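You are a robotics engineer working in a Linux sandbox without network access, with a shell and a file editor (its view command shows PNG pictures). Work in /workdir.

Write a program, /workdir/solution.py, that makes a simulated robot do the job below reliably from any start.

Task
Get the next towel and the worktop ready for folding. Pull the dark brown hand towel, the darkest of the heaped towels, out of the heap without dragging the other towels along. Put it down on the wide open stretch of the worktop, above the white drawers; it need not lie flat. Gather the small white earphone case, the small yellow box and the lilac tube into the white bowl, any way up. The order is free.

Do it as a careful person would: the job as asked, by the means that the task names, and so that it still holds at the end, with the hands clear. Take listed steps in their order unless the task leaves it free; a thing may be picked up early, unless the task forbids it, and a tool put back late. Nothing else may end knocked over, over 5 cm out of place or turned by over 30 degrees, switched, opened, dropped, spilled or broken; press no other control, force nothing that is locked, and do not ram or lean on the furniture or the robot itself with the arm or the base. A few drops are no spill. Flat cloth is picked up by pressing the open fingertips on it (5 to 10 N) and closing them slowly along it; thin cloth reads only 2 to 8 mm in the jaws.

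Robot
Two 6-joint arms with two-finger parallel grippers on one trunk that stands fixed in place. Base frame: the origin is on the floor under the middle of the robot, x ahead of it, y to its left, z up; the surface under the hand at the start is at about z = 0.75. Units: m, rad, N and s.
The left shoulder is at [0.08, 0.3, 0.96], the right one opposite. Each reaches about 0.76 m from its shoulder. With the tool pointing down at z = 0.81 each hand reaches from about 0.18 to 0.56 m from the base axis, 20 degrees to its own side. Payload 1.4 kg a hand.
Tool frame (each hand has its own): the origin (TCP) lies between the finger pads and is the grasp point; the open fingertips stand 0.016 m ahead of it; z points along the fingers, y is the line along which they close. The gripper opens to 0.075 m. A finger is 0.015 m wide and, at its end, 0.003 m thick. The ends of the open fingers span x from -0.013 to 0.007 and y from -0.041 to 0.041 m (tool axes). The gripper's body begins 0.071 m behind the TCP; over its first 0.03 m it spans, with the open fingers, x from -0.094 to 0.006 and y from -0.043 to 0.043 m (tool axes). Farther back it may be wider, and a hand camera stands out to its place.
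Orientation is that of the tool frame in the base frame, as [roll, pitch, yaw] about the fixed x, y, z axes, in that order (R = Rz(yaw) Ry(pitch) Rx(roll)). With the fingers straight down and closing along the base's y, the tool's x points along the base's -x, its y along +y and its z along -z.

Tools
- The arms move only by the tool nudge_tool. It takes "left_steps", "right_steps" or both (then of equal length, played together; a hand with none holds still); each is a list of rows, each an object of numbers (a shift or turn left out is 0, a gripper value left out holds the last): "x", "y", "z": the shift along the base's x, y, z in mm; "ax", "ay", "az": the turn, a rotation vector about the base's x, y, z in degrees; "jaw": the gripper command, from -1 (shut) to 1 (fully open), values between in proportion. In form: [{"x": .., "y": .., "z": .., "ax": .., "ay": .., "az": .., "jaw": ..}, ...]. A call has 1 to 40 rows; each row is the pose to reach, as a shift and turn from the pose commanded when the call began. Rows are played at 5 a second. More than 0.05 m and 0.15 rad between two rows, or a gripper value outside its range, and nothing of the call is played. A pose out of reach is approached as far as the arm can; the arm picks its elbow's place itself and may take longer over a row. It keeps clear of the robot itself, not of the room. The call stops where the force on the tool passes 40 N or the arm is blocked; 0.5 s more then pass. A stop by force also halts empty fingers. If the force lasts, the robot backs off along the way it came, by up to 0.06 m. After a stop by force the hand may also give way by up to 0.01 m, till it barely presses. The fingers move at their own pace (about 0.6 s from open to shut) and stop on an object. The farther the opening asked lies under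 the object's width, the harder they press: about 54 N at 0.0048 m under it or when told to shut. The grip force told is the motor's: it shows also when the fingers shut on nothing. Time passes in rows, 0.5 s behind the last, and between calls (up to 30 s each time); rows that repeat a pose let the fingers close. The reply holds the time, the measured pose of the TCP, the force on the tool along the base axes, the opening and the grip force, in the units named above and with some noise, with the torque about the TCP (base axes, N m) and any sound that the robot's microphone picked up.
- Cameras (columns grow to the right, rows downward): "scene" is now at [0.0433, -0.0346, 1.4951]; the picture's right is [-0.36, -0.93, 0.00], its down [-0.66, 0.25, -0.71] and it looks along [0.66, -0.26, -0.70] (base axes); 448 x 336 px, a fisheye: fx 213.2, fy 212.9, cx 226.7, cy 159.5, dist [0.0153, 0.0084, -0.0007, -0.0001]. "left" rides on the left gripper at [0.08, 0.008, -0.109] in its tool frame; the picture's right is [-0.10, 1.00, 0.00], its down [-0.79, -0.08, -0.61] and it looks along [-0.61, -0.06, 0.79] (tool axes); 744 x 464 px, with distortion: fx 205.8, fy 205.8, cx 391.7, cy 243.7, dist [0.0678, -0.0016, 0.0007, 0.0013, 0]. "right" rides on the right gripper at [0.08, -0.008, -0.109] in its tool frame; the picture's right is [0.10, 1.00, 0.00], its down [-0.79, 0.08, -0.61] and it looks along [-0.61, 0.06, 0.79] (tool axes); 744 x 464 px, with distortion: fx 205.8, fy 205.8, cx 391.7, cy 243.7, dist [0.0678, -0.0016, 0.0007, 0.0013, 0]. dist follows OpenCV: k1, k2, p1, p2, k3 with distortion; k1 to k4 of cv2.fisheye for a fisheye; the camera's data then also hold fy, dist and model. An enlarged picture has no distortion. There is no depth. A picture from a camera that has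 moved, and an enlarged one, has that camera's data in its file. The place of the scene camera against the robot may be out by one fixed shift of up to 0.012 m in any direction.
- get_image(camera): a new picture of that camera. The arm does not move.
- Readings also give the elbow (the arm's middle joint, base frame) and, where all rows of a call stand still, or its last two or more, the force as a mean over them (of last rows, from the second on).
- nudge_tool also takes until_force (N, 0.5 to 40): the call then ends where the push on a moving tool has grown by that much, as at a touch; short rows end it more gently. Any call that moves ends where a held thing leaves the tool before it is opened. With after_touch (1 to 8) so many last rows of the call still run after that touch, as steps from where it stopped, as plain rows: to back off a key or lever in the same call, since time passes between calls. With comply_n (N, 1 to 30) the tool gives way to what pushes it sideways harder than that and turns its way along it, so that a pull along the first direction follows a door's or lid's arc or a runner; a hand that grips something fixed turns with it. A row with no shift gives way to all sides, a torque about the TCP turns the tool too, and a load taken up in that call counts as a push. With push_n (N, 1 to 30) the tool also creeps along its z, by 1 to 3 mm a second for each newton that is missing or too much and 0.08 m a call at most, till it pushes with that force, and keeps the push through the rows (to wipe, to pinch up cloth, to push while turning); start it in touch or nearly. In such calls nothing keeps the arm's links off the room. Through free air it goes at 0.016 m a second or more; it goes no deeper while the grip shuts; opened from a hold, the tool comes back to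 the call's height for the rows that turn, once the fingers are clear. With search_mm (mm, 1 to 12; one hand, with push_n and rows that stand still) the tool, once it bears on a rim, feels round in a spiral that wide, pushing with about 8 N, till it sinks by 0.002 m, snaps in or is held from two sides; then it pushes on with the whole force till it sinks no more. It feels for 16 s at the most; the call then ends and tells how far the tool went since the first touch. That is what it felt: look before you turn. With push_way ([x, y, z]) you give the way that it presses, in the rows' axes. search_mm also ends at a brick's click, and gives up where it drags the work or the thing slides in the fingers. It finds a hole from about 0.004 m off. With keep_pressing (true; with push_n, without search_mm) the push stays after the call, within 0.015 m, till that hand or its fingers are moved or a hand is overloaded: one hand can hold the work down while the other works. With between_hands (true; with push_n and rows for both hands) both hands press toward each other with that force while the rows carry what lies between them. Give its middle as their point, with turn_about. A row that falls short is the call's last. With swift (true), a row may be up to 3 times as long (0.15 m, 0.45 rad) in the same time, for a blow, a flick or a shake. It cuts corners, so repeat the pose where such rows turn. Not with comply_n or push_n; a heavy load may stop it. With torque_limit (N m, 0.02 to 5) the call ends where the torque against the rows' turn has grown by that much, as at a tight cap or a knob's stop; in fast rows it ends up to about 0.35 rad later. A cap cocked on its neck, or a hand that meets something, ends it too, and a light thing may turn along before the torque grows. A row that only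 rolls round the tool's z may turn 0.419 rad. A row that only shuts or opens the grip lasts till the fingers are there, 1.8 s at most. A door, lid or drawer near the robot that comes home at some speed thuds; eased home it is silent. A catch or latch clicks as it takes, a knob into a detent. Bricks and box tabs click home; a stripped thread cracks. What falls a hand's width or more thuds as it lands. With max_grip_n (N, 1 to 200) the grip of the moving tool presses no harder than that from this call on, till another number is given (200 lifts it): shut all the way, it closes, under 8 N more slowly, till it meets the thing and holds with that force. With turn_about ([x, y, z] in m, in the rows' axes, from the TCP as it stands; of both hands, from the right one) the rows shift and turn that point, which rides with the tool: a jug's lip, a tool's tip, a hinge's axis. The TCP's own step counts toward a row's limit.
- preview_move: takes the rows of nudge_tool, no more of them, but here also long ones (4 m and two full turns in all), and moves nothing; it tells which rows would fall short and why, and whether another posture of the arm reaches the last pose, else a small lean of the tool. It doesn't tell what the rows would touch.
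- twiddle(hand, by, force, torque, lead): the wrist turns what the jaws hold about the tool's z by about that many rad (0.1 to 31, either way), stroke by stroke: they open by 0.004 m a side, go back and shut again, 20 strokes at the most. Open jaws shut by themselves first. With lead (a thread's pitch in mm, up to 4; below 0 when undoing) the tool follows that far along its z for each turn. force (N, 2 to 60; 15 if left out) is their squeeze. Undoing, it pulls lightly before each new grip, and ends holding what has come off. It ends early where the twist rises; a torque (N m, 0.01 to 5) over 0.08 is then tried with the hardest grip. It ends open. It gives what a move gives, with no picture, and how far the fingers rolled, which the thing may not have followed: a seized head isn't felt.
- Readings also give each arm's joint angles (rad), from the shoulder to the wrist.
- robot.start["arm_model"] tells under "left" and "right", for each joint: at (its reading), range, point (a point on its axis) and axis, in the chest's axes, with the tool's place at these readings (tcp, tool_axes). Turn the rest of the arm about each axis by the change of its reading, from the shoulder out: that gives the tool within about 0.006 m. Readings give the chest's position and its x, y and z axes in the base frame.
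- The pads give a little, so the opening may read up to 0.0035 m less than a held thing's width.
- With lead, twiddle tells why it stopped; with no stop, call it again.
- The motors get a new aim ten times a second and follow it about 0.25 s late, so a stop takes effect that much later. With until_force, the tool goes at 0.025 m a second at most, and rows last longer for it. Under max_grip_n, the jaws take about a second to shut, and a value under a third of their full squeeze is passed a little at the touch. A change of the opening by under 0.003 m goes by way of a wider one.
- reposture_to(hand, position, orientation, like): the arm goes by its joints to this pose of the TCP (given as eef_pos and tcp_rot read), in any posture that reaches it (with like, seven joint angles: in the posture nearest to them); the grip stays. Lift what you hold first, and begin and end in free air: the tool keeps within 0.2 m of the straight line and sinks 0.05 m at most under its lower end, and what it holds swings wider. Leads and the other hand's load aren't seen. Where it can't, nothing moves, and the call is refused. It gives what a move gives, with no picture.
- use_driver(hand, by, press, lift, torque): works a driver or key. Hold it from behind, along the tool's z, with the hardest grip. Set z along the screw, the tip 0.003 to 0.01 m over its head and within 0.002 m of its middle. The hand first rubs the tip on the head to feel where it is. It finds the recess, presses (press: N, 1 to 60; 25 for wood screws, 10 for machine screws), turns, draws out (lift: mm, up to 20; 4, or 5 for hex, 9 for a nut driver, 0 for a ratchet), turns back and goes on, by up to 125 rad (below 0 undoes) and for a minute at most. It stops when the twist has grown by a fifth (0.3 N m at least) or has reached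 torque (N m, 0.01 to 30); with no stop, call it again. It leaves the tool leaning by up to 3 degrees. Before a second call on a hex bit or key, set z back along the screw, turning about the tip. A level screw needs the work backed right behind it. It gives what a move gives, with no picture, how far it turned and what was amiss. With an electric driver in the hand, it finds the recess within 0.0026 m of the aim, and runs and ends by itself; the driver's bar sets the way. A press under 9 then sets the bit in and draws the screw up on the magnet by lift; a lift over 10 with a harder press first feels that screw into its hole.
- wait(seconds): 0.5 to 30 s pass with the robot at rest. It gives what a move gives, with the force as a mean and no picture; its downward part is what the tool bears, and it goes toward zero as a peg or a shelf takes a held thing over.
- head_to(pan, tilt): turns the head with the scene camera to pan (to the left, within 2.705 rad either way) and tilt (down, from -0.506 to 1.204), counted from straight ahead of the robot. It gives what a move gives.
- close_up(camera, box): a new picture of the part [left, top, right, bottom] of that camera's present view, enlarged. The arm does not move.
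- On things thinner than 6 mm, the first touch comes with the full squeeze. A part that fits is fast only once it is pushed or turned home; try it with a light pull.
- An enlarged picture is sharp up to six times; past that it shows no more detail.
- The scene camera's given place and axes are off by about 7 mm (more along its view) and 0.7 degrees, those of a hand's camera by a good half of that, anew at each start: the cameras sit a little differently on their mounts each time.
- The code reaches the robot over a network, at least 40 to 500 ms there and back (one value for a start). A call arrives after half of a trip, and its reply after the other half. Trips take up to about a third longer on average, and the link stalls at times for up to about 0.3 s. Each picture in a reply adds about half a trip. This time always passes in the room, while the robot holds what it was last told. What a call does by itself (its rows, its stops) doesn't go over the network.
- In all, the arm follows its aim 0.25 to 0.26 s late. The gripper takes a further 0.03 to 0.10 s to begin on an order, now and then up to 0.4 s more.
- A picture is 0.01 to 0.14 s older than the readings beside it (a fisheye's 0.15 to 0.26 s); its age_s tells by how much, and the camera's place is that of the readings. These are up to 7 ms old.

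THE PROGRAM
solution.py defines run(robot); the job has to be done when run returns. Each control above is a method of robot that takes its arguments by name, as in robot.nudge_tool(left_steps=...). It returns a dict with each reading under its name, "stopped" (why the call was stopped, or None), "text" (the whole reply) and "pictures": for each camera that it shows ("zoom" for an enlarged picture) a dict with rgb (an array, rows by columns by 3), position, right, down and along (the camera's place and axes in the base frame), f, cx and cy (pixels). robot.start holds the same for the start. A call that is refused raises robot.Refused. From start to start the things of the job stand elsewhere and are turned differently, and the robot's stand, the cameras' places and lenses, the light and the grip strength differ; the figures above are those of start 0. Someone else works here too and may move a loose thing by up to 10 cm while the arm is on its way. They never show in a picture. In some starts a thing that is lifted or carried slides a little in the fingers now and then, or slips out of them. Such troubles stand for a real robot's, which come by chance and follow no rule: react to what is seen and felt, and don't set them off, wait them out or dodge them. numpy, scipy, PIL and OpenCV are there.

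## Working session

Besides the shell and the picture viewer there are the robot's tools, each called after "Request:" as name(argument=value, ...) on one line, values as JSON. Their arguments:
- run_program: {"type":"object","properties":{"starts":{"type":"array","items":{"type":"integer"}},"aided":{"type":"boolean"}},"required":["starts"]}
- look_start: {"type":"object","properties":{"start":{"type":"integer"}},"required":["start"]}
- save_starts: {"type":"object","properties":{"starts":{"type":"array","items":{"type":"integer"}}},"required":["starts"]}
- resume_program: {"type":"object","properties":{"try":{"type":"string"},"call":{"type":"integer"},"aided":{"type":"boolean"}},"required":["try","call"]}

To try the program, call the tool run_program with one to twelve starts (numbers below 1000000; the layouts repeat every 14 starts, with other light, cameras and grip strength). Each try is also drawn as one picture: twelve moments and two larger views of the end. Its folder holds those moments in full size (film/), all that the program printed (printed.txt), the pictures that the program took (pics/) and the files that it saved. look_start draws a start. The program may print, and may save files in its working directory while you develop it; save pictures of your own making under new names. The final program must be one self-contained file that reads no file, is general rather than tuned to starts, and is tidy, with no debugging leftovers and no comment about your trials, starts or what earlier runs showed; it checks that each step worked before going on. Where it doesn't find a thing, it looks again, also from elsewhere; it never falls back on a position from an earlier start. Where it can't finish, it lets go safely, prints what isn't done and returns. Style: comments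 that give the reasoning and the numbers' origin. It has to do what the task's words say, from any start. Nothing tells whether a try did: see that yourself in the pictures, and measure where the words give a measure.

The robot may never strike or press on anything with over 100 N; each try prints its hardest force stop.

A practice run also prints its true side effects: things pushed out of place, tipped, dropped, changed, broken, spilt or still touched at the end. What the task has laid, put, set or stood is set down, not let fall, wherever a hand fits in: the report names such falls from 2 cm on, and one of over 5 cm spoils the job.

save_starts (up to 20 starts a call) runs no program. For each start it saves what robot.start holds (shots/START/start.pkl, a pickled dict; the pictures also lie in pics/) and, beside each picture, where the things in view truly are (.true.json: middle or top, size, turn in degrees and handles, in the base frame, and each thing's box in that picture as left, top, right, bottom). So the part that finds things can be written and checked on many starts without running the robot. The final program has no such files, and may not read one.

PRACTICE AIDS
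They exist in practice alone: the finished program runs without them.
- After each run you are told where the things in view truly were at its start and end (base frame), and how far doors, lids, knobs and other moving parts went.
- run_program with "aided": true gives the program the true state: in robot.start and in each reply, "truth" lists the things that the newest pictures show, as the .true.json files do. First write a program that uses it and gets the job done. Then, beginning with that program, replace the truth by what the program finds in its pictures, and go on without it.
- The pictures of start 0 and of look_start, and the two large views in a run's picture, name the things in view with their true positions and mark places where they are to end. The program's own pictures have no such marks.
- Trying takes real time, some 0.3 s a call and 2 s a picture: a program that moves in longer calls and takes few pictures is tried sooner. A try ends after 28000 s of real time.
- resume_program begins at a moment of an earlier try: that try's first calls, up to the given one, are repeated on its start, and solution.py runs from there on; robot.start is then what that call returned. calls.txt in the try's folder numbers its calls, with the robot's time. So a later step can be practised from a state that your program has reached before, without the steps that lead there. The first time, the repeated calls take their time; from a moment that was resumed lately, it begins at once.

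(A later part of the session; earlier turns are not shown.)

```bash
cd /workdir && ls && ls runs | tail -15 && wc -l src/* && cat src/10_head.py && cat src/30_arm.py
```

```text
__pycache__
build.sh
dev
pics
runs
shots
solution.py
src
src_012
src_015
start0
view
015_start1012
016_start1003
017_start1003
018_start1003
019_start1003
020_start1007
021_start1007
022_start1007
023_start1007
024_start100
024_start104
024_start107
024_start108
024_start110
024_start98
   83 src/10_head.py
  371 src/20_see.py
  209 src/30_arm.py
  172 src/40_plan.py
  428 src/50_job.py
   92 src/90_debug.py
 1355 total
"""Clear the worktop into the white bowl, then lay the dark brown towel on it.

The small things go first, because they lie where the towel is to go.  The head
camera finds everything roughly; the hand camera then aims the fingers, since
the hand truly sits up to 6 degrees off its readings.  Units: m, rad, N.
"""
from collections import namedtuple
from itertools import product

import cv2
import numpy as np
from scipy import ndimage
from scipy.spatial.transform import Rotation

TABLE = 0.75                                  # height of the worktop (given)
UP = np.array([0.0, 0.0, 1.0])

# Length, width and height as the things lie.  "corner" rounds the outline; by "margin"
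# the length and width look smaller in pictures (rounded edges, the tube's white cap).
Kind = namedtuple("Kind", "name length width height corner margin")
CASE = Kind("white earphone case", 0.052, 0.031, 0.027, 0.007, (0.002, 0.003))
BOX = Kind("yellow box", 0.060, 0.028, 0.026, 0.001, (0, 0))
TUBE = Kind("lilac tube", 0.075, 0.021, 0.016, 0.004, (0.009, 0))
KINDS = (CASE, BOX, TUBE)                     # the thin tube last: it can lie on the others

# The bowl: radius of the rim and of the flat floor, their heights over the worktop.
RIM_RADIUS, RIM_HEIGHT = 0.085, 0.061
FLOOR_RADIUS, FLOOR_HEIGHT = 0.036, 0.007

# Something seen: its middle (x, y), the heading of its length, the quality of the match.
Seen = namedtuple("Seen", "xy yaw score")
# The bowl also has the height at which it seems to stand and the tilt that it seems to have.
Bowl = namedtuple("Bowl", "xy foot tilt score")


class Trouble(Exception):
    """A step could not be done; the message says why."""


def rot(axes, angles):
    """Rotation matrices for turns about the named axes, each carried by the one before."""
    angles = np.stack(np.broadcast_arrays(*angles), -1).astype(float)
    flat = Rotation.from_euler(axes, angles.reshape(-1, len(axes))).as_matrix()
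    return flat.reshape(angles.shape[:-1] + (3, 3))


def turn_between(first, second):
    """The rotation vector, in base axes, that takes one orientation to another."""
    return Rotation.from_matrix(second @ first.T).as_rotvec()


def turned(points, yaw):
    """Points of the plane turned about the origin."""
    return points @ np.array([direction(yaw), direction(yaw + np.pi / 2)])


def direction(angle):
    return np.stack([np.cos(angle), np.sin(angle)], -1)


def heading(vector):
    return np.arctan2(vector[..., 1], vector[..., 0])


def half_turn(angle):
    """An angle between two lines (not arrows), within 90 degrees either way."""
    return (angle + np.pi / 2) % np.pi - np.pi / 2


def at(xy, z):
    """Points of the plane raised to a height."""
    xy = np.asarray(xy, float)
    return np.concatenate([xy, np.broadcast_to(z, xy.shape[:-1])[..., None]], -1)


def length(vector):
    return np.linalg.norm(vector, axis=-1)


def best_of(candidates):
    return max(candidates, key=lambda seen: seen.score, default=None)


# ------------------------------------------------------------------ the arms

# Link lengths and joint ranges are those of robot.start["arm_model"].
SHOULDER = {"left": np.array([0.06, 0.3, 0.96]), "right": np.array([0.06, -0.3, 0.96])}
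HIP, UPPER_ARM, WRIST = 0.02, 0.264, 0.074
FOREARM, FOREARM_BEND = np.hypot(0.245, 0.06), np.arctan2(0.06, 0.245)
TCP_OFFSET = np.array([0.044, 0.0, 0.1663])   # from the wrist's middle, in tool axes
TOOL_AXES = np.array([[0.0, 0, 1], [0, 1, 0], [-1, 0, 0]])
# The elbow is kept 0.2 rad short of straight, where the arm sags and wanders.
LOWEST = np.array([-2.58, -1.535, FOREARM_BEND + 0.2, -1.535, -1.535, -2.059])
HIGHEST = np.array([2.58, 2.059, 3.054, 1.535, 1.535, 2.059])
FULL_OPENING = 0.075
ROW_TURN = 0.12                               # a fifth under the 0.15 rad allowed to a row

Pose = namedtuple("Pose", "xyz axes")


def raised(pose, height, way=UP):
    """The pose that much higher; `way` is the shift for each unit of height."""
    return Pose(pose.xyz + height * way, pose.axes)


def backed_off(pose, distance):
    return Pose(pose.xyz - distance * pose.axes[:, 2], pose.axes)


def landing(pose, way=UP):
    """The last 3 cm down to a pose, 5 mm to a row: at 25 mm a second a touch is no knock."""
    return [raised(pose, height, way) for height in np.linspace(0.03, 0, 7)]


def aimed(yaw, pitch=0.0, roll=0.0):
    """Tool axes with the fingers down and closing across the heading `yaw`.

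    pitch swings the fingertips toward that heading, roll to its left.
    """
    return rot("ZYX", (yaw, -pitch, roll)) @ np.diag([-1.0, 1.0, -1.0])


def forward(side, joints):
    """The tool's pose at these joint angles."""
    swing, lift, elbow, pitch, yaw, roll = np.moveaxis(joints, -1, 0)
    fore = lift + elbow - FOREARM_BEND
    slope = lift + elbow + pitch - np.pi / 2
    out = HIP + UPPER_ARM * np.sin(lift) + FOREARM * np.sin(fore) + WRIST * np.cos(slope)
    high = UPPER_ARM * np.cos(lift) + FOREARM * np.cos(fore) - WRIST * np.sin(slope)
    axes = rot("Z", (swing,)) @ rot("YZX", (slope, yaw, roll)) @ TOOL_AXES
    wrist = at(direction(swing) * out[..., None], high)
    return Pose(SHOULDER[side] + wrist + axes @ TCP_OFFSET, axes)


def inverse(side, xyz, axes):
    """The joint angles for tool poses, elbow up, and their least distance from a joint's limit."""
    wrist = xyz - axes @ TCP_OFFSET - SHOULDER[side]
    swing = heading(wrist)
    local = rot("Z", (-swing,)) @ axes @ TOOL_AXES.T
    slope = np.arctan2(-local[..., 2, 0], local[..., 0, 0])
    yaw = np.arcsin(np.clip(local[..., 1, 0], -1, 1))
    roll = np.arctan2(-local[..., 1, 2], local[..., 1, 1])
    out = length(wrist[..., :2]) - HIP - WRIST * np.cos(slope)
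    high = wrist[..., 2] + WRIST * np.sin(slope)
    bend = np.arccos(np.clip((out ** 2 + high ** 2 - UPPER_ARM ** 2 - FOREARM ** 2)
                             / (2 * UPPER_ARM * FOREARM), -1, 1))
    lift = (np.arctan2(out, high)
            - np.arctan2(FOREARM * np.sin(bend), UPPER_ARM + FOREARM * np.cos(bend)))
    elbow = bend + FOREARM_BEND
    joints = np.stack([swing, lift, elbow, slope - lift - elbow + np.pi / 2, yaw, roll], -1)
    return joints, np.minimum(joints - LOWEST, HIGHEST - joints).min(-1)


def from_shoulder(side, xy):
    """Distance and heading of a place from an arm's first axis."""
    way = xy - SHOULDER[side][:2]
    return length(way), heading(way)


def reach_out(side, distance, yaw, z, least=0.0):
    """The pose at that distance, heading and height with the least pitch the arm allows."""
    xyz = at(SHOULDER[side][:2] + distance * direction(yaw), z)
    choices = aimed(yaw, np.arange(least, 2.0, 0.05))
    able = inverse(side, xyz, choices)[1] > 0.1
    return Pose(xyz, choices[able.argmax()]) if able.any() else None


class Arm:
    """One arm.  Rows count from the robot's last command, so that is kept here as `aim`."""

    def __init__(self, robot, side):
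        self.robot, self.side, self.readings = robot, side, robot.start
        self.aim = self.pose()
        self.parked = False

    def pose(self):
        return Pose(np.array(self.readings[self.side + "_eef_pos"]),
                    Rotation.from_euler("xyz", self.readings[self.side + "_tcp_rot"]).as_matrix())

    def off_aim(self):
        return length(self.pose().xyz - self.aim.xyz)

    def opening(self):
        return self.readings[self.side + "_width"]

    def grips(self, least, most):
        """Whether the jaws press on something that wide; halted halfway, they read under 3 N."""
        return least < self.opening() < most and self.readings[self.side + "_finger_force"] > 3

    def look(self):
        return self.robot.get_image(camera=self.side)["pictures"][self.side]

    def give_up(self, reason):
        """After a stop the robot counts from where the hand is, so `aim` has to as well."""
        self.readings = self.robot.wait(seconds=1)      # emptied jaws run shut
        self.aim = self.pose()
        raise Trouble(reason)

    def nudge(self, rows, **options):
        try:
            self.readings = self.robot.nudge_tool(**{self.side + "_steps": rows}, **options)
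        except self.robot.Refused as refusal:
            self.give_up(refusal)
        if self.readings["stopped"]:
            self.give_up(self.readings["stopped"])

    def set_jaws(self, *openings, **options):
        self.nudge([{"jaw": 2 * opening / FULL_OPENING - 1} for opening in openings], **options)

    def row_to(self, pose):
        shift = 1000 * (pose.xyz - self.aim.xyz)
        turn = np.degrees(turn_between(self.aim.axes, pose.axes))
        return dict(zip(("x", "y", "z", "ax", "ay", "az"), shift.tolist() + turn.tolist()))

    def reaches(self, poses):
        rows = [self.row_to(pose) for pose in poses]
        preview = self.robot.preview_move(**{self.side + "_steps": rows})
        return f"{self.side} hand would fall short" not in preview["text"]

    def play(self, poses):
        """Run through poses, 20 to a call, so that no row turns over 180 degrees from the first."""
        self.parked = False
        for first in range(0, len(poses), 20):
            part = poses[first:first + 20]
            # A row out of reach ends a call without a word, and only the preview tells
            # that from the sag of the soft joints.
            reached = self.reaches(part)
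            self.nudge([self.row_to(pose) for pose in part])
            self.aim = part[-1]
            if not reached and self.off_aim() > 0.02:
                self.give_up(f"the {self.side} arm fell short")

    def line(self, *goals, step=0.03):
        """Move straight from goal to goal."""
        poses, last = [], self.aim
        for goal in goals:
            shift, turn = goal.xyz - last.xyz, turn_between(last.axes, goal.axes)
            count = int(max(length(shift) / step, length(turn) / ROW_TURN)) + 1
            for share in np.arange(1, count + 1) / count:
                axes = Rotation.from_rotvec(share * turn).as_matrix() @ last.axes
                poses.append(Pose(last.xyz + share * shift, axes))
            last = goal
        self.play(poses)

    def swing(self, *goals, step=0.04):
        """Move from goal to goal joint by joint, which stays in reach, and never dip between."""
        poses, last = [], self.aim
        for goal in goals:
            ends = [inverse(self.side, *end)[0] for end in (last, goal)]
            xyz, axes = forward(self.side, np.linspace(*ends, 400))
            xyz[0], axes[0] = last
            xyz[:, 2] = np.maximum(xyz[:, 2], min(last.xyz[2], goal.xyz[2]))
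            turns = Rotation.from_matrix(axes[1:] @ axes[:-1].transpose(0, 2, 1)).magnitude()
            shifts = length(np.diff(xyz, axis=0))
            effort = np.cumsum(np.maximum(shifts / step, turns / ROW_TURN)) + 1e-9      # in rows
            count = int(effort[-1]) + 1
            marks = np.searchsorted(effort, effort[-1] * np.arange(1, count) / count) + 1
            poses += [Pose(xyz[mark], axes[mark]) for mark in marks] + [goal]
            last = goal
        self.play(poses)

    def trim(self):
        """In free air: count from where the hand is, so that the next move makes up for its sag.

        Up to 5 mm and 0.04 rad are the joints' friction, which changes with each move.
        """
        xyz, axes = self.pose()
        self.aim = Pose(xyz if self.off_aim() > 0.005 else self.aim.xyz,
                        axes if length(turn_between(axes, self.aim.axes)) > 0.04 else self.aim.axes)

    def rise(self):
        """Go up, if need be, till the fingers are 60 mm over the bowl's rim.

        Far out the way leans toward the shoulder, as the arm reaches less far higher up.
        Near the chest it leads straight up, back along the fingers, or else forward.
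        """
        xyz, axes = self.aim
        if xyz[2] < 0.87:
            shifts = (-0.02 * direction(from_shoulder(self.side, xyz[:2])[1]), (0, 0),
                      (xyz[2] - 0.89) * axes[:2, 2] / max(-axes[2, 2], 0.5), (0.05, 0), (0.12, 0))
            goals = [Pose(at(xyz[:2] + shift, 0.89), axes) for shift in shifts]
            self.line(next((goal for goal in goals if self.reaches([goal])), goals[1]))

    def park(self):
        """Hold the hand high at the robot's side, out of the head camera's view of the worktop."""
        if not self.parked:
            self.rise()
            distance, yaw = (0.3, -1.65) if self.side == "right" else (0.23, 0.7)
            self.swing(reach_out(self.side, distance, yaw, 1.02))
            self.parked = True
```

```bash
cd /workdir && cat src/40_plan.py
```

```text
# ------------------------------------------------------------------ grasps and releases

Block = namedtuple("Block", "kind xy yaw top")           # a thing in the way of the fingers
# way: back from the pose for each unit of height; shape: the Kind, turned as it is held.
Grasp = namedtuple("Grasp", "pose way yaw shape opening cost")
Release = namedtuple("Release", "hover pose block")

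HOVER = 0.12          # from this height the hand camera sees 12 cm all round the thing
CLOSE = 0.055         # the lowest look with the fingertips still well over the things
BOWL_HOVER = 0.89     # TCP height at which a held thing clears the rim by 4 cm or more


def hand_points(opening):
    """Points on the hand, in tool axes; the first four are the fingertips' corners."""
    # The finger's slanted edge and its thickness are given at both ends.
    sections = zip(np.linspace(0.016, -0.071, 9), np.linspace(0.003, 0.028, 9),
                   (-0.013, -0.018, -0.022, -0.029, -0.036, -0.046, -0.056, -0.075, -0.094))
    half = [(x, opening / 2 + thick, z) for z, thick, edge in sections for x in (edge, 0.007)]
    half += [(-0.094, 0.02, -0.071), (-0.094, 0.043, -0.1), (0.007, 0.043, -0.1),      # the body
             (0.06, 0.03, -0.118), (0.1, 0.03, -0.09), (0.115, 0.03, -0.115),          # the camera
             (-0.075, 0.03, -0.19), (-0.015, 0.03, -0.19)]                             # the wrist
    return np.array([(x, side * y, z) for x, y, z in half for side in (1, -1)])


def underside(kind):
    """A grid of points on the face that a thing lies on, its length along x."""
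    return np.array(list(product(np.linspace(-0.45, 0.45, 5) * kind.length,
                                 np.linspace(-0.45, 0.45, 3) * kind.width)))


def ground(xy, bowl, blocks, margin):
    """The height of what stands at these places, everything widened by a margin."""
    off_middle = length(xy - bowl.xy)
    up_the_wall = np.clip((off_middle + margin - FLOOR_RADIUS) / (RIM_RADIUS - FLOOR_RADIUS), 0, 1)
    # The wall curves up from the flat floor; the power is read off pictures of the bowl.
    shell = FLOOR_HEIGHT + (RIM_HEIGHT - FLOOR_HEIGHT) * up_the_wall ** 1.5
    height = np.where(off_middle < RIM_RADIUS + margin + 0.003, shell, 0)
    for kind, middle, yaw, top in blocks:
        local = np.abs(turned(xy - middle, -yaw)) - margin
        over = (local[..., 0] < kind.length / 2) & (local[..., 1] < kind.width / 2)
        height = np.maximum(height, top * over)
    return height


def resting_in(bowl, kind, seen):
    """The Block for a thing seen on the bowl's floor, its place counted from the bowl's middle."""
    foot = ground(seen.xy + turned(underside(kind), seen.yaw), bowl, [], 0).mean()
    return Block(kind, seen.xy - bowl.xy, seen.yaw, foot + kind.height)


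def bowl_pitch(side, bowl):
    """By how much that hand must lean to reach into the bowl; infinite if it cannot."""
    distance, yaw = from_shoulder(side, bowl.xy)
    pose = reach_out(side, distance - 0.01, yaw, TABLE + 0.03)
    pitch = np.arccos(min(1, -pose.axes[2, 2])) if pose else np.inf
    return pitch if pitch < 1.1 else np.inf


def clear_of_robot(points):
    """How far points stay from the room that the arms keep round the chest and shoulders.

    The chest is a slab that overhangs the worktop.  The figures are where preview_move
    stops the hand.
    """
    x, y, z = np.moveaxis(points, -1, 0)
    chest = np.maximum(x - 0.164, np.abs(z - 0.825) - 0.035)
    shoulder = np.maximum(np.hypot(x - 0.06, np.abs(y) - 0.3) - 0.06, z - 1.05)
    return np.minimum(chest, shoulder).min(-1)


def plan_grasp(side, kind, seen, bowl, blocks, present=None):
    """That hand's best way to take a thing, across its width or else end to end; or None.

    Pitch keeps the pads flat on the thing and is even wanted where the hand must lean
    at the bowl, so that the thing arrives about level.  Roll makes one finger miss the
    thing's foot and is used only for reach or room.  The hand comes straight down or,
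    to get under the chest's edge, slanting along its fingers.
    """
    slanting, flip, pitch, roll = np.array(list(product(
        (0, 1), (0, np.pi), np.radians(range(-40, 31, 10)), np.radians(range(-30, 31, 6))))).T
    lean = bowl_pitch(side, bowl)
    awkward = (0.7 * lean + 0.6 * np.abs(pitch - min(0.6 * lean, 0.35))
               + 0.05 / kind.height * np.abs(roll) + 0.2 * slanting)
    holds = ((kind, 0, 0), (kind._replace(length=kind.width, width=kind.length), np.pi / 2, 0.3))
    # Room on each side of the thing: 17 mm if there is space, as the aim may be 8 mm off.
    rooms = ((0.017, 0.0), (0.011, 0.15), (0.007, 0.4))
    found = []
    for (shape, turn, bulk), (room, worry) in product(holds, rooms):
        opening, yaw = shape.width + 2 * room, seen.yaw + turn + flip
        if opening > FULL_OPENING:
            continue
        axes = aimed(yaw, pitch, roll)
        points = hand_points(opening) @ axes.transpose(0, 2, 1)
        # The fingertips, not the TCP, must come down evenly on both sides.
        across = direction(yaw + np.pi / 2)
        aside = (points[:, :4, :2].mean(1) * across).sum(1, keepdims=True) * across
        xyz = at(seen.xy - aside, TABLE - points[:, :4, 2].min(1))
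        points += xyz[:, None]
        clash = (TABLE + ground(points[..., :2], bowl, blocks, 0.007) - points[..., 2]).max(1)
        way = at(-(slanting * np.tan(pitch))[:, None] * direction(yaw), 1)
        clear = np.min([clear_of_robot(points + height * way[:, None])
                        for height in np.linspace(0, HOVER, 7)], axis=0)
        joints, spare = inverse(side, xyz, axes)
        spare = np.minimum(spare, inverse(side, xyz + HOVER * way, axes)[1])
        # Costs are weighed as radians of lean; touching a neighbour or the robot costs most.
        cost = (awkward + bulk + worry + 60 * np.maximum(clash, 0) + 60 * np.maximum(0.015 - clear, 0)
                + 0.1 * np.abs(joints[:, 5]) + 2 * np.maximum(0.15 - spare, 0))
        if present is not None:     # a change of plan costs a new look
            cost += 0.8 * Rotation.from_matrix(axes @ present.T).magnitude()
        cost[(spare < 0.03) | (clear < 0)] = np.inf
        i = cost.argmin()
        found.append(Grasp(Pose(xyz[i], axes[i]), way[i], yaw[i], shape, opening, cost[i]))
    best = min(found, key=lambda grasp: grasp.cost)
    return best if best.cost < np.inf else None


def plan_release(side, kind, held, bowl, blocks, present=None):
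    """Where in the bowl a held thing comes to rest with the least fall, or None.

    `held` is its underside in tool axes.  Each pose is lowered till the thing or the hand
    meets the bowl or its contents; the gap then left under the thing is the fall.
    """
    # What lies in the bowl may be 3 mm from where it was seen.
    blocks = [block._replace(kind=block.kind._replace(length=block.kind.length + 0.006,
                                                      width=block.kind.width + 0.006))
              for block in blocks]
    _, outward = from_shoulder(side, bowl.xy)
    turn, pitch, along, across = np.array(list(product(
        np.radians(range(-60, 61, 15)), np.radians(range(0, 61, 4)),
        (-0.03, -0.02, -0.01, 0, 0.01), np.arange(-0.045, 0.046, 0.005)))).T
    yaw = outward + turn
    axes = aimed(yaw, pitch)
    thing = held @ axes.transpose(0, 2, 1)
    hand = hand_points(kind.width + 0.008) @ axes.transpose(0, 2, 1)
    middle = (bowl.xy + direction(yaw) * along[:, None]
              + direction(yaw + np.pi / 2) * across[:, None])
    xy = middle - thing[..., :2].mean(1)
    under = ground(xy[:, None] + thing[..., :2], bowl, blocks, 0) - thing[..., 2]
    # The fingers' last 3 cm may touch; the rest of the hand keeps its distance.
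    tips = ground(xy[:, None] + hand[:, :16, :2], bowl, blocks, 0) - hand[:, :16, 2]
    rest = ground(xy[:, None] + hand[:, 16:, :2], bowl, blocks, 0.01) - hand[:, 16:, 2] + 0.005
    high = np.max([under.max(1), tips.max(1), rest.max(1)], axis=0)
    fall = high - under.mean(1)
    bottom = high + thing[..., 2].mean(1)
    # Costs are weighed as metres of fall: low, level, near the middle and well under the
    # rim is best, and then a hand that need not lean or turn.
    cost = (fall + 0.3 * bottom + 0.3 * np.ptp(thing[..., 2], axis=1)
            + 0.6 * np.maximum(np.hypot(along, across) - 0.025, 0)
            + 2 * np.maximum(bottom + kind.height - (RIM_HEIGHT - 0.009), 0)
            + 0.012 * pitch + 0.004 * np.abs(turn))
    if not blocks:
        # The first thing leaves half of the floor to the second, and points away from the
        # robot's middle, so that either hand can lay the second alongside it.
        cost += 0.6 * np.abs(np.abs(across) - 0.02) + 0.025 * np.abs(yaw - heading(bowl.xy))
    elif len(blocks) == 1:      # alongside, it matters least where along its length it is held
        cost += 0.012 * np.abs(half_turn(yaw - blocks[0].yaw))
    if present is not None:
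        cost += 0.03 * Rotation.from_matrix(axes @ present.T).magnitude()
    # 3 mm too low, so that the thing is sure to bear on something; that is about 1 N.
    xyz = at(xy, bowl.foot + high - 0.003)
    # The way in slants a little, as the arm reaches less far higher up.
    hover = at(xy - 0.025 * direction(yaw), BOWL_HOVER + bowl.foot - TABLE)
    spare = np.minimum(inverse(side, xyz, axes)[1], inverse(side, hover, axes)[1])
    cost += 0.05 * np.maximum(0.2 - spare, 0)
    cost[spare < 0.03] = np.inf
    i = cost.argmin()
    if cost[i] == np.inf:
        return None
    block = Block(kind, middle[i] - bowl.xy, yaw[i], bottom[i] - fall[i] / 2 + kind.height)
    return Release(Pose(hover[i], axes[i]), Pose(xyz[i], axes[i]), block)
```

```bash
cd /workdir && cat src/50_job.py
```

```text
# ------------------------------------------------------------------ the job

FRONT, FRONT_RADIUS = np.array([0.35, 0.0]), 0.5      # all that either hand can reach ahead
THING_VIEWS = ((-0.1, 0.95), (0.55, 0.95), (-0.75, 0.95))            # pan and tilt of the head
TOWEL_VIEWS = ((-0.75, 0.85), (-0.1, 0.85), (-1.3, 0.85), (0.55, 0.85))
WORKTOP_VIEW = (-0.3, 0.9)
TOWEL_GRIP = (0.0015, 0.03)   # one fold reads 5 mm in the jaws, all of them 15, empty jaws nothing
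ZOOM = [117, 50, 337, 270]    # the middle of the head picture, 60 degrees wide and twice as sharp


class Job:
    def __init__(self, robot):
        self.robot = robot
        self.arms = {side: Arm(robot, side) for side in ("right", "left")}
        self.bowl = None
        self.lying = {}           # kind: Seen, for what lies on the worktop
        self.last_seen = {}       # kind: the place where it was last seen or held
        self.stowed = {}          # kind: Block, for what is in the bowl, from the bowl's middle
        self.failures = []        # (kind, side) of each attempt that failed
        self.towel_done = False

    def park(self, but=None):
        for arm in self.arms.values():
            if arm is not but:
                arm.park()

    def head_picture(self, view, box=ZOOM):
        self.robot.head_to(pan=view[0], tilt=view[1])
        if box is None:
            return self.robot.get_image(camera="scene")["pictures"]["scene"]
        return self.robot.close_up(camera="scene", box=box)["pictures"]["zoom"]

    # -------------------------------------------------------------- the small things

    def survey(self):
        """Find the bowl and what lies beside it, turning the head while something is missing."""
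        self.park()
        self.lying, bowl, pics = {}, None, []
        for view in THING_VIEWS:
            pics.append(self.head_picture(view))
            bowl = bowl or find_bowl(pics[-1], FRONT, FRONT_RADIUS)
            while bowl and pics:
                pic = pics.pop()
                self.bowl = bowl
                for kind in [kind for kind in KINDS if kind not in self.lying]:
                    if seen := find_thing(pic, kind, FRONT, FRONT_RADIUS, bowl):
                        self.stowed.pop(kind, None)
                        self.lying[kind], self.last_seen[kind] = seen, seen.xy
            if bowl and len(self.lying) + len(self.stowed) == len(KINDS):
                return
        if not bowl:
            raise Trouble("the bowl is not to be seen")

    def search(self, kind):
        """Look with a hand camera where the head cannot: in and round the bowl, under the chest."""
        places = [(self.last_seen[kind], 0.13)] if kind in self.last_seen else []
        places += [(self.bowl.xy, 0.22)]
        places += [(np.array([0.22, y]), 0.22) for y in (-0.25, -0.08, 0.08, 0.25)]
        for place, radius in places:
            arm = min(self.arms.values(), key=lambda arm: from_shoulder(arm.side, place)[0])
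            distance, yaw = from_shoulder(arm.side, np.maximum(place, (0.26, -1)))
            view = reach_out(arm.side, min(distance, 0.58), yaw, 0.93)
            if place[0] < 0.26 and distance < 0.35:
                # The camera looks ahead of the hand: turned, it sees under the chest's edge.
                view = Pose(view.xyz, aimed(yaw + np.copysign(1.5, yaw)))
            self.park(but=arm)
            arm.set_jaws(FULL_OPENING)
            arm.swing(view)
            pic = arm.look()
            if seen := find_thing(pic, kind, place, radius, self.bowl):
                self.lying[kind] = seen
                return
            if length(place - self.bowl.xy) < 0.1:
                if seen := find_thing(pic, kind, self.bowl.xy, 0.07, self.bowl, inside=True):
                    self.stowed[kind] = resting_in(self.bowl, kind, seen)
                    return
        raise Trouble(f"the {kind.name} is not to be seen")

    def grasp_for(self, arm, kind, present=None):
        blocks = [Block(other, seen.xy, seen.yaw, other.height)
                  for other, seen in self.lying.items() if other is not kind]
        return plan_grasp(arm.side, kind, self.lying[kind], self.bowl, blocks, present)

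    def choose_arm(self, kind):
        """The hand with the easier grasp; one that has failed or must first come counts less."""
        options = []
        for side, arm in self.arms.items():
            if grasp := self.grasp_for(arm, kind):
                # The hand may find the thing 3 cm farther out than the head did, and from
                # 0.55 m on it has to lean more for each centimetre.
                stretch = 8 * max(0, from_shoulder(side, self.lying[kind].xy)[0] - 0.52)
                failed = self.failures.count((kind, side))
                options.append((grasp.cost + stretch + 0.1 * arm.parked + 0.3 * failed, side))
        if not options:
            raise Trouble(f"no hand can take the {kind.name} to the bowl")
        return self.arms[min(options)[1]]

    def straddle(self, arm, kind):
        """Come down with the open fingers on both sides of a thing, looking at each stage.

        Each look corrects the aim.  A correction larger than the camera's own error at that
        height means that the thing has been moved, and the hand starts again from above.
        """
        errors = (0.03, 0.013)      # of the aim before the look from HOVER and from CLOSE
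        stage, present, opening, misses = 0, None, None, 0
        for _ in range(10):
            grasp = self.grasp_for(arm, kind, present)
            if grasp is None:
                raise Trouble(f"the {kind.name} lies out of the {arm.side} hand's reach")
            if stage == 2 and length(turn_between(present, grasp.pose.axes)) > 0.3:
                stage = 1
            if stage == 0:
                arm.rise()
            if grasp.opening != opening:
                opening = grasp.opening
                arm.set_jaws(opening)
            if stage == 0:
                arm.swing(raised(grasp.pose, HOVER, grasp.way))
            else:
                rest = landing(grasp.pose, grasp.way) if stage == 2 else []
                arm.line(raised(grasp.pose, CLOSE, grasp.way), *rest, step=0.015)
            present, pic = grasp.pose.axes, arm.look()
            before = self.lying[kind]
            seen = (find_thing(pic, kind, before.xy, 0.13, self.bowl) if stage == 0 else
                    find_thing(pic, kind, before.xy, 0.04))
            if seen:
                self.lying[kind], self.last_seen[kind] = seen, seen.xy
            elif stage == 0:
                raise Trouble(f"the {kind.name} is not under the hand")
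            if stage == 2:
                # The fingers may hide the thing here; then the grip itself will tell.
                off = self.lying[kind].xy - before.xy + (grasp.pose.xyz - arm.pose().xyz)[:2]
                along, across = turned(off, -grasp.yaw)
                room = (opening - grasp.shape.width) / 2
                if abs(along) < grasp.shape.length / 4 and abs(across) < room + 0.003:
                    return grasp, along
                stage = 0
                continue
            arm.trim()
            if stage == 0:
                self.update_neighbours(pic, kind)
            # If it shows from above but twice not from lower down, it is hidden, not gone.
            misses += not seen
            shift = length(seen.xy - before.xy) if seen else np.inf if misses < 2 else 0
            stage = stage + 1 if shift < errors[stage] else stage if shift < 0.03 else 0
        raise Trouble(f"the {kind.name} does not lie still")

    def update_neighbours(self, pic, kind):
        """The hand camera also tells best where the things next to the fingers lie."""
        for other, before in self.lying.items():
            if other is not kind and length(before.xy - self.lying[kind].xy) < 0.12:
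                self.lying[other] = find_thing(pic, other, before.xy, 0.04, self.bowl) or before

    @staticmethod
    def holds(arm, shape):
        """The pads give by 3.5 mm, and a thing that lies on its side is up to 5 mm narrower."""
        return arm.grips(shape.height - 0.006, shape.width + 0.008)

    def check_hold(self, arm, shape):
        if not self.holds(arm, shape):
            raise Trouble("it is not in the fingers")

    def hover_over_bowl(self, arm, shape, held, contents):
        """Bring a held thing over the bowl until a look from there agrees with the plan."""
        bowl, present, settled = self.bowl._replace(foot=TABLE), None, False
        for attempt in range(6):
            blocks = [block._replace(xy=bowl.xy + block.xy) for block in contents]
            release = plan_release(arm.side, shape, held, bowl, blocks, present)
            if release is None:
                raise Trouble(f"the bowl is out of the {arm.side} hand's reach")
            if settled:
                return release
            arm.swing(release.hover, step=0.03)
            self.check_hold(arm, shape)
            arm.trim()
            present = release.pose.axes
            seen = find_bowl(arm.look(), bowl.xy, 0.12, pivot=arm.pose().xyz)
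            if seen:
                settled = length(seen.xy - bowl.xy) < 0.03
                # The fitted height is uncertain by as much as it is large, so half is taken.
                bowl = seen._replace(foot=TABLE + np.clip((seen.foot - TABLE) / 2, -0.003, 0.01))
            else:
                # Without the hand camera, two agreeing looks by the head must do.
                seen = find_bowl(self.head_picture(THING_VIEWS[0]), FRONT, FRONT_RADIUS)
                settled = bool(seen and attempt and length(seen.xy - bowl.xy) < 0.015)
                bowl = seen._replace(foot=TABLE) if seen else bowl
            if length(bowl.xy - self.bowl.xy) > 0.035:
                self.bowl = bowl
        raise Trouble("the bowl is not to be seen under the hand")

    def lower_into_bowl(self, arm, shape, held):
        """Lower a held thing till it bears on something, and elsewhere if that is too high."""
        contents = list(self.stowed.values())
        for attempts_left in (2, 1, 0):
            release = self.hover_over_bowl(arm, shape, held, contents)
            arm.line(release.hover, *landing(release.pose), step=0.02)
            self.check_hold(arm, shape)
            # The soft arm stays about 8 mm over its aim even where all is as planned.
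            early = max(0, arm.pose().xyz[2] - release.pose.xyz[2] - 0.008)
            top = release.block.top + early
            if top - shape.height / 2 < RIM_HEIGHT - 0.005 or not attempts_left:
                return release._replace(block=release.block._replace(top=top))
            contents.append(release.block._replace(top=top - shape.height))
            arm.line(release.hover, step=0.02)

    def look_into_bowl(self, arm, latest):
        """See that the latest thing has stayed in, and where things have slid to, for the next."""
        pic, pivot = arm.look(), arm.pose().xyz
        bowl = find_bowl(pic, self.bowl.xy, 0.12, pivot)
        if bowl is None:
            return                                  # the head's last survey will tell
        pic = levelled(pic, bowl, pivot)
        for kind in list(self.stowed):
            seen = find_thing(pic, kind, bowl.xy, 0.05, bowl, inside=True)
            # A poorer match than this means that it leans; then the plan is the better guess.
            if seen and seen.score > 0.78:
                self.stowed[kind] = resting_in(bowl, kind, seen)
            elif kind is latest and not seen and find_thing(pic, kind, bowl.xy, 0.2, bowl):
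                del self.stowed[kind]
                raise Trouble("it lies beside the bowl")

    def stow(self, arm, kind):
        """Take one thing from the worktop and set it down in the bowl."""
        self.park(but=arm)
        grasp, along = self.straddle(arm, kind)
        try:
            # 20 N holds these light things well and dents neither the card box nor the tube.
            arm.set_jaws(0, 0, 0, max_grip_n=20)
            self.check_hold(arm, grasp.shape)
            xyz, axes = arm.pose()
            foot = at(xyz[:2] + turned(underside(grasp.shape) + (along, 0), grasp.yaw), TABLE)
            del self.lying[kind]
            arm.line(raised(arm.aim, BOWL_HOVER - 0.015 - arm.aim.xyz[2], grasp.way), step=0.02)
            self.check_hold(arm, grasp.shape)
            release = self.lower_into_bowl(arm, grasp.shape, (foot - xyz) @ axes)
        except Trouble:
            self.put_back(arm, grasp)
            raise
        finally:
            self.last_seen[kind] = arm.pose().xyz[:2]
        arm.set_jaws(min(arm.opening() + 0.01, FULL_OPENING))
        self.stowed[kind] = release.block
        arm.line(release.hover, step=0.02)
        self.look_into_bowl(arm, kind)

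    def put_back(self, arm, grasp):
        """Let go safely: what is still in the fingers goes back to where it lay."""
        if self.holds(arm, grasp.shape) and length(arm.aim.xyz - grasp.pose.xyz) > 0.03:
            arm.rise()
            arm.swing(raised(grasp.pose, HOVER, grasp.way), step=0.03)
            arm.line(*landing(grasp.pose, grasp.way), step=0.015)
        if arm.opening() > 0.005:
            arm.set_jaws(min(arm.opening() + 0.02, FULL_OPENING))

    def gather(self):
        """Put all the small things into the bowl; after any mishap, look at everything anew."""
        while True:
            self.survey()
            todo = [kind for kind in KINDS if kind not in self.stowed
                    and sum(failed is kind for failed, _ in self.failures) < 5]
            if not todo:
                return
            for kind in todo:
                arm = None
                try:
                    if kind not in self.lying:
                        self.search(kind)
                    if kind in self.lying:
                        arm = self.choose_arm(kind)
                        self.stow(arm, kind)
                except Trouble as trouble:
                    print(f"{kind.name}: {trouble}")
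                    self.failures.append((kind, arm and arm.side))
                    break

    # -------------------------------------------------------------- the towel

    def find_towel(self):
        """The best place to pinch the brown towel; the head turns on till it sees a good one."""
        self.park()
        found = []
        for view in TOWEL_VIEWS:
            pic = self.head_picture(view)
            hem = find_hem(pic, 0.55 * direction(view[0]), 0.4)
            if hem and min(from_shoulder(side, hem.xy)[0] for side in SHOULDER) < 0.68:
                found.append(hem)
                if hem.score > 3:       # all brown, straight, near a corner and clear of the others
                    break
        if not found:
            raise Trouble("the brown towel is not to be seen")
        return best_of(found)

    def choose_spot(self, side):
        """The middle of the open stretch, or the nearest roomy place that the hand reaches."""
        pic = self.head_picture(WORKTOP_VIEW, box=None)
        plan, room = open_worktop(pic, np.array([0.5, 0.0]), 0.9)
        if self.bowl:           # white on light grey, it may not show as an obstacle
            room = np.minimum(room, np.maximum(length(plan.xy - self.bowl.xy) - RIM_RADIUS, 0))
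        room *= (length(plan.xy) < 0.8) & (plan.xy[..., 0] > 0.2)
        middle = plan.xy[room > 0.7 * room.max()].mean(0)
        room *= from_shoulder(side, plan.xy)[0] < 0.62
        if room.max() < 0.12:
            raise Trouble("no open stretch of worktop is within reach")
        # The heaped towel is about 0.25 m across; 0.22 m all round leaves it a good margin.
        roomy = plan.xy[room >= min(0.22, 0.9 * room.max())]
        return roomy[length(roomy - middle).argmin()]

    def pinch_pose(self, side, hem):
        """Fingers across the towel's edge, the outer one lower by the folds' 15 mm."""
        _, outward = from_shoulder(side, hem.xy)
        yaw = outward + half_turn(hem.yaw - outward)
        roll = 0.2 * np.sign(np.cos(yaw - hem.yaw))
        # Commanded 20 mm under where the tips land, the soft arm presses with about 9 N.
        xyz = at(hem.xy, TABLE + 0.006)
        # Along the edge the fingers point outward by 0.2 rad, which keeps the hand's body on
        # the near side of the heap.  They lean farther out only where the reach needs it.
        leans = np.outer(np.arange(0, 0.8, 0.05), at(direction(outward - np.pi / 2), 0))
        axes = (Rotation.from_rotvec(leans).as_matrix()
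                @ aimed(yaw, 0.2 * np.cos(yaw - outward), roll))
        able = np.minimum(*(inverse(side, xyz + high * UP, axes)[1] for high in (0, 0.06))) > 0.04
        if not able.any():
            raise Trouble("the brown towel is out of reach")
        return Pose(xyz, axes[able.argmax()])

    def pinch(self, arm, hem):
        """Aim by the hand camera, press the open fingertips on the towel and close them slowly."""
        arm.set_jaws(FULL_OPENING, max_grip_n=200)
        for distance, error in ((0.17, 0.05), (0.1, 0.02)):
            for _ in range(3):
                arm.swing(backed_off(self.pinch_pose(arm.side, hem), distance))
                arm.trim()
                before, hem = hem, find_hem(arm.look(), hem.xy, error + 0.03, hem)
                if hem is None:
                    raise Trouble("the brown towel is not under the hand")
                if length(hem.xy - before.xy) < error:
                    break
        pose = self.pinch_pose(arm.side, hem)
        arm.line(raised(pose, 0.06), raised(pose, 0.045), pose, step=0.015)
        for openings in np.linspace(0.85 * FULL_OPENING, 0, 6).reshape(2, 3):
            arm.set_jaws(*openings)
        self.check_towel(arm)

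    @staticmethod
    def check_towel(arm):
        if not arm.grips(*TOWEL_GRIP):
            raise Trouble("the towel is not in the fingers")

    def draw_out_and_lay(self, arm, spot):
        """Lift the towel straight up, carry it hanging and let it fold onto the spot.

        Pulled sideways it would take the towels that lie on it along; lifted, it lets
        them slide off.  Held by a corner it hangs by up to 0.52 m, hence the height.
        """
        distance, yaw = from_shoulder(arm.side, arm.aim.xyz[:2])
        arm.line(raised(arm.aim, 0.06), step=0.025)
        for height in (0.15, 0.24, 0.33, 0.44, 0.56):
            arm.swing(self.hang(arm, distance, yaw, height), step=0.025)
            self.check_towel(arm)
        # The lower end lands 8 cm beyond the spot and the hand ends as far short of it,
        # so that the towel sinks away from the fingers and not onto them.
        reach, yaw = from_shoulder(arm.side, spot)
        arm.swing(self.hang(arm, min(distance, reach), yaw, 0.56), step=0.03)
        self.check_towel(arm)
        arm.swing(*(self.hang(arm, reach + beyond, yaw, height) for beyond, height in
                    ((0.08, 0.36), (0.04, 0.24), (-0.02, 0.13), (-0.08, 0.04))), step=0.03)

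    @staticmethod
    def hang(arm, distance, yaw, height):
        """A pose that high over the worktop and as nearly that far out as the arm reaches."""
        distance = min(distance, 0.76 - 0.45 * height)      # high and stretched, it sags by 6 cm
        poses = (reach_out(arm.side, out, yaw, TABLE + height, least=0.25)
                 for out in np.arange(distance, 0.1, -0.01))
        return next(pose for pose in poses if pose)

    def towel_lies_at(self, spot):
        """Whether the brown towel lies round the spot, with no other towel at or on it."""
        self.park()
        plan = Plan(self.head_picture((heading(spot), 0.85)), spot, 0.45, TABLE + 0.012, 0.003)
        dark, brown, others = towel_masks(plan)
        patches, _ = ndimage.label(plan.without_specks(dark, 0.006))
        near = patches[brown & (length(plan.xy - spot) < 0.2) & (patches > 0)]
        if not near.size:
            return False
        patch = patches == np.bincount(near).argmax()
        # Folded small it covers 0.02 square metres; the heap is many times larger, and blue.
        return (patch.sum() * plan.cell ** 2 > 0.008 and others[patch].mean() < 0.2
                and length(plan.xy[patch].mean(0) - spot) < 0.16)

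    def move_towel(self):
        spot = None
        for _ in range(4):
            try:
                hem = self.find_towel()
                arm = min(self.arms.values(), key=lambda arm: from_shoulder(arm.side, hem.xy)[0])
                spot = self.choose_spot(arm.side) if spot is None else spot
                try:
                    self.pinch(arm, hem)
                    self.draw_out_and_lay(arm, spot)
                finally:
                    self.let_go_of_towel(arm)
            except Trouble as trouble:
                print(f"brown towel: {trouble}")
            self.towel_done = spot is not None and self.towel_lies_at(spot)
            if self.towel_done:
                return

    def let_go_of_towel(self, arm):
        """Open the hand, but low over the worktop if the towel still hangs from it."""
        distance, yaw = from_shoulder(arm.side, arm.aim.xyz[:2])
        try:
            if arm.grips(*TOWEL_GRIP) and arm.aim.xyz[2] > TABLE + 0.06:
                arm.swing(self.hang(arm, distance, yaw, 0.05), step=0.03)
        finally:
            arm.set_jaws(0.05)
        if arm.aim.xyz[2] < TABLE + 0.2:
            arm.swing(self.hang(arm, distance - 0.06, yaw, 0.2), step=0.03)


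def run(robot):
    job = Job(robot)
    for step in (job.gather, job.move_towel, job.park):
        try:
            step()
        except (Trouble, robot.Refused) as trouble:
            print(f"Given up: {trouble}")
    undone = [f"the {kind.name} is not in the bowl" for kind in KINDS if kind not in job.stowed]
    undone += ["the brown towel is not on the open worktop"] * (not job.towel_done)
    print("Not done: " + "; ".join(undone) if undone else "Done.")
```

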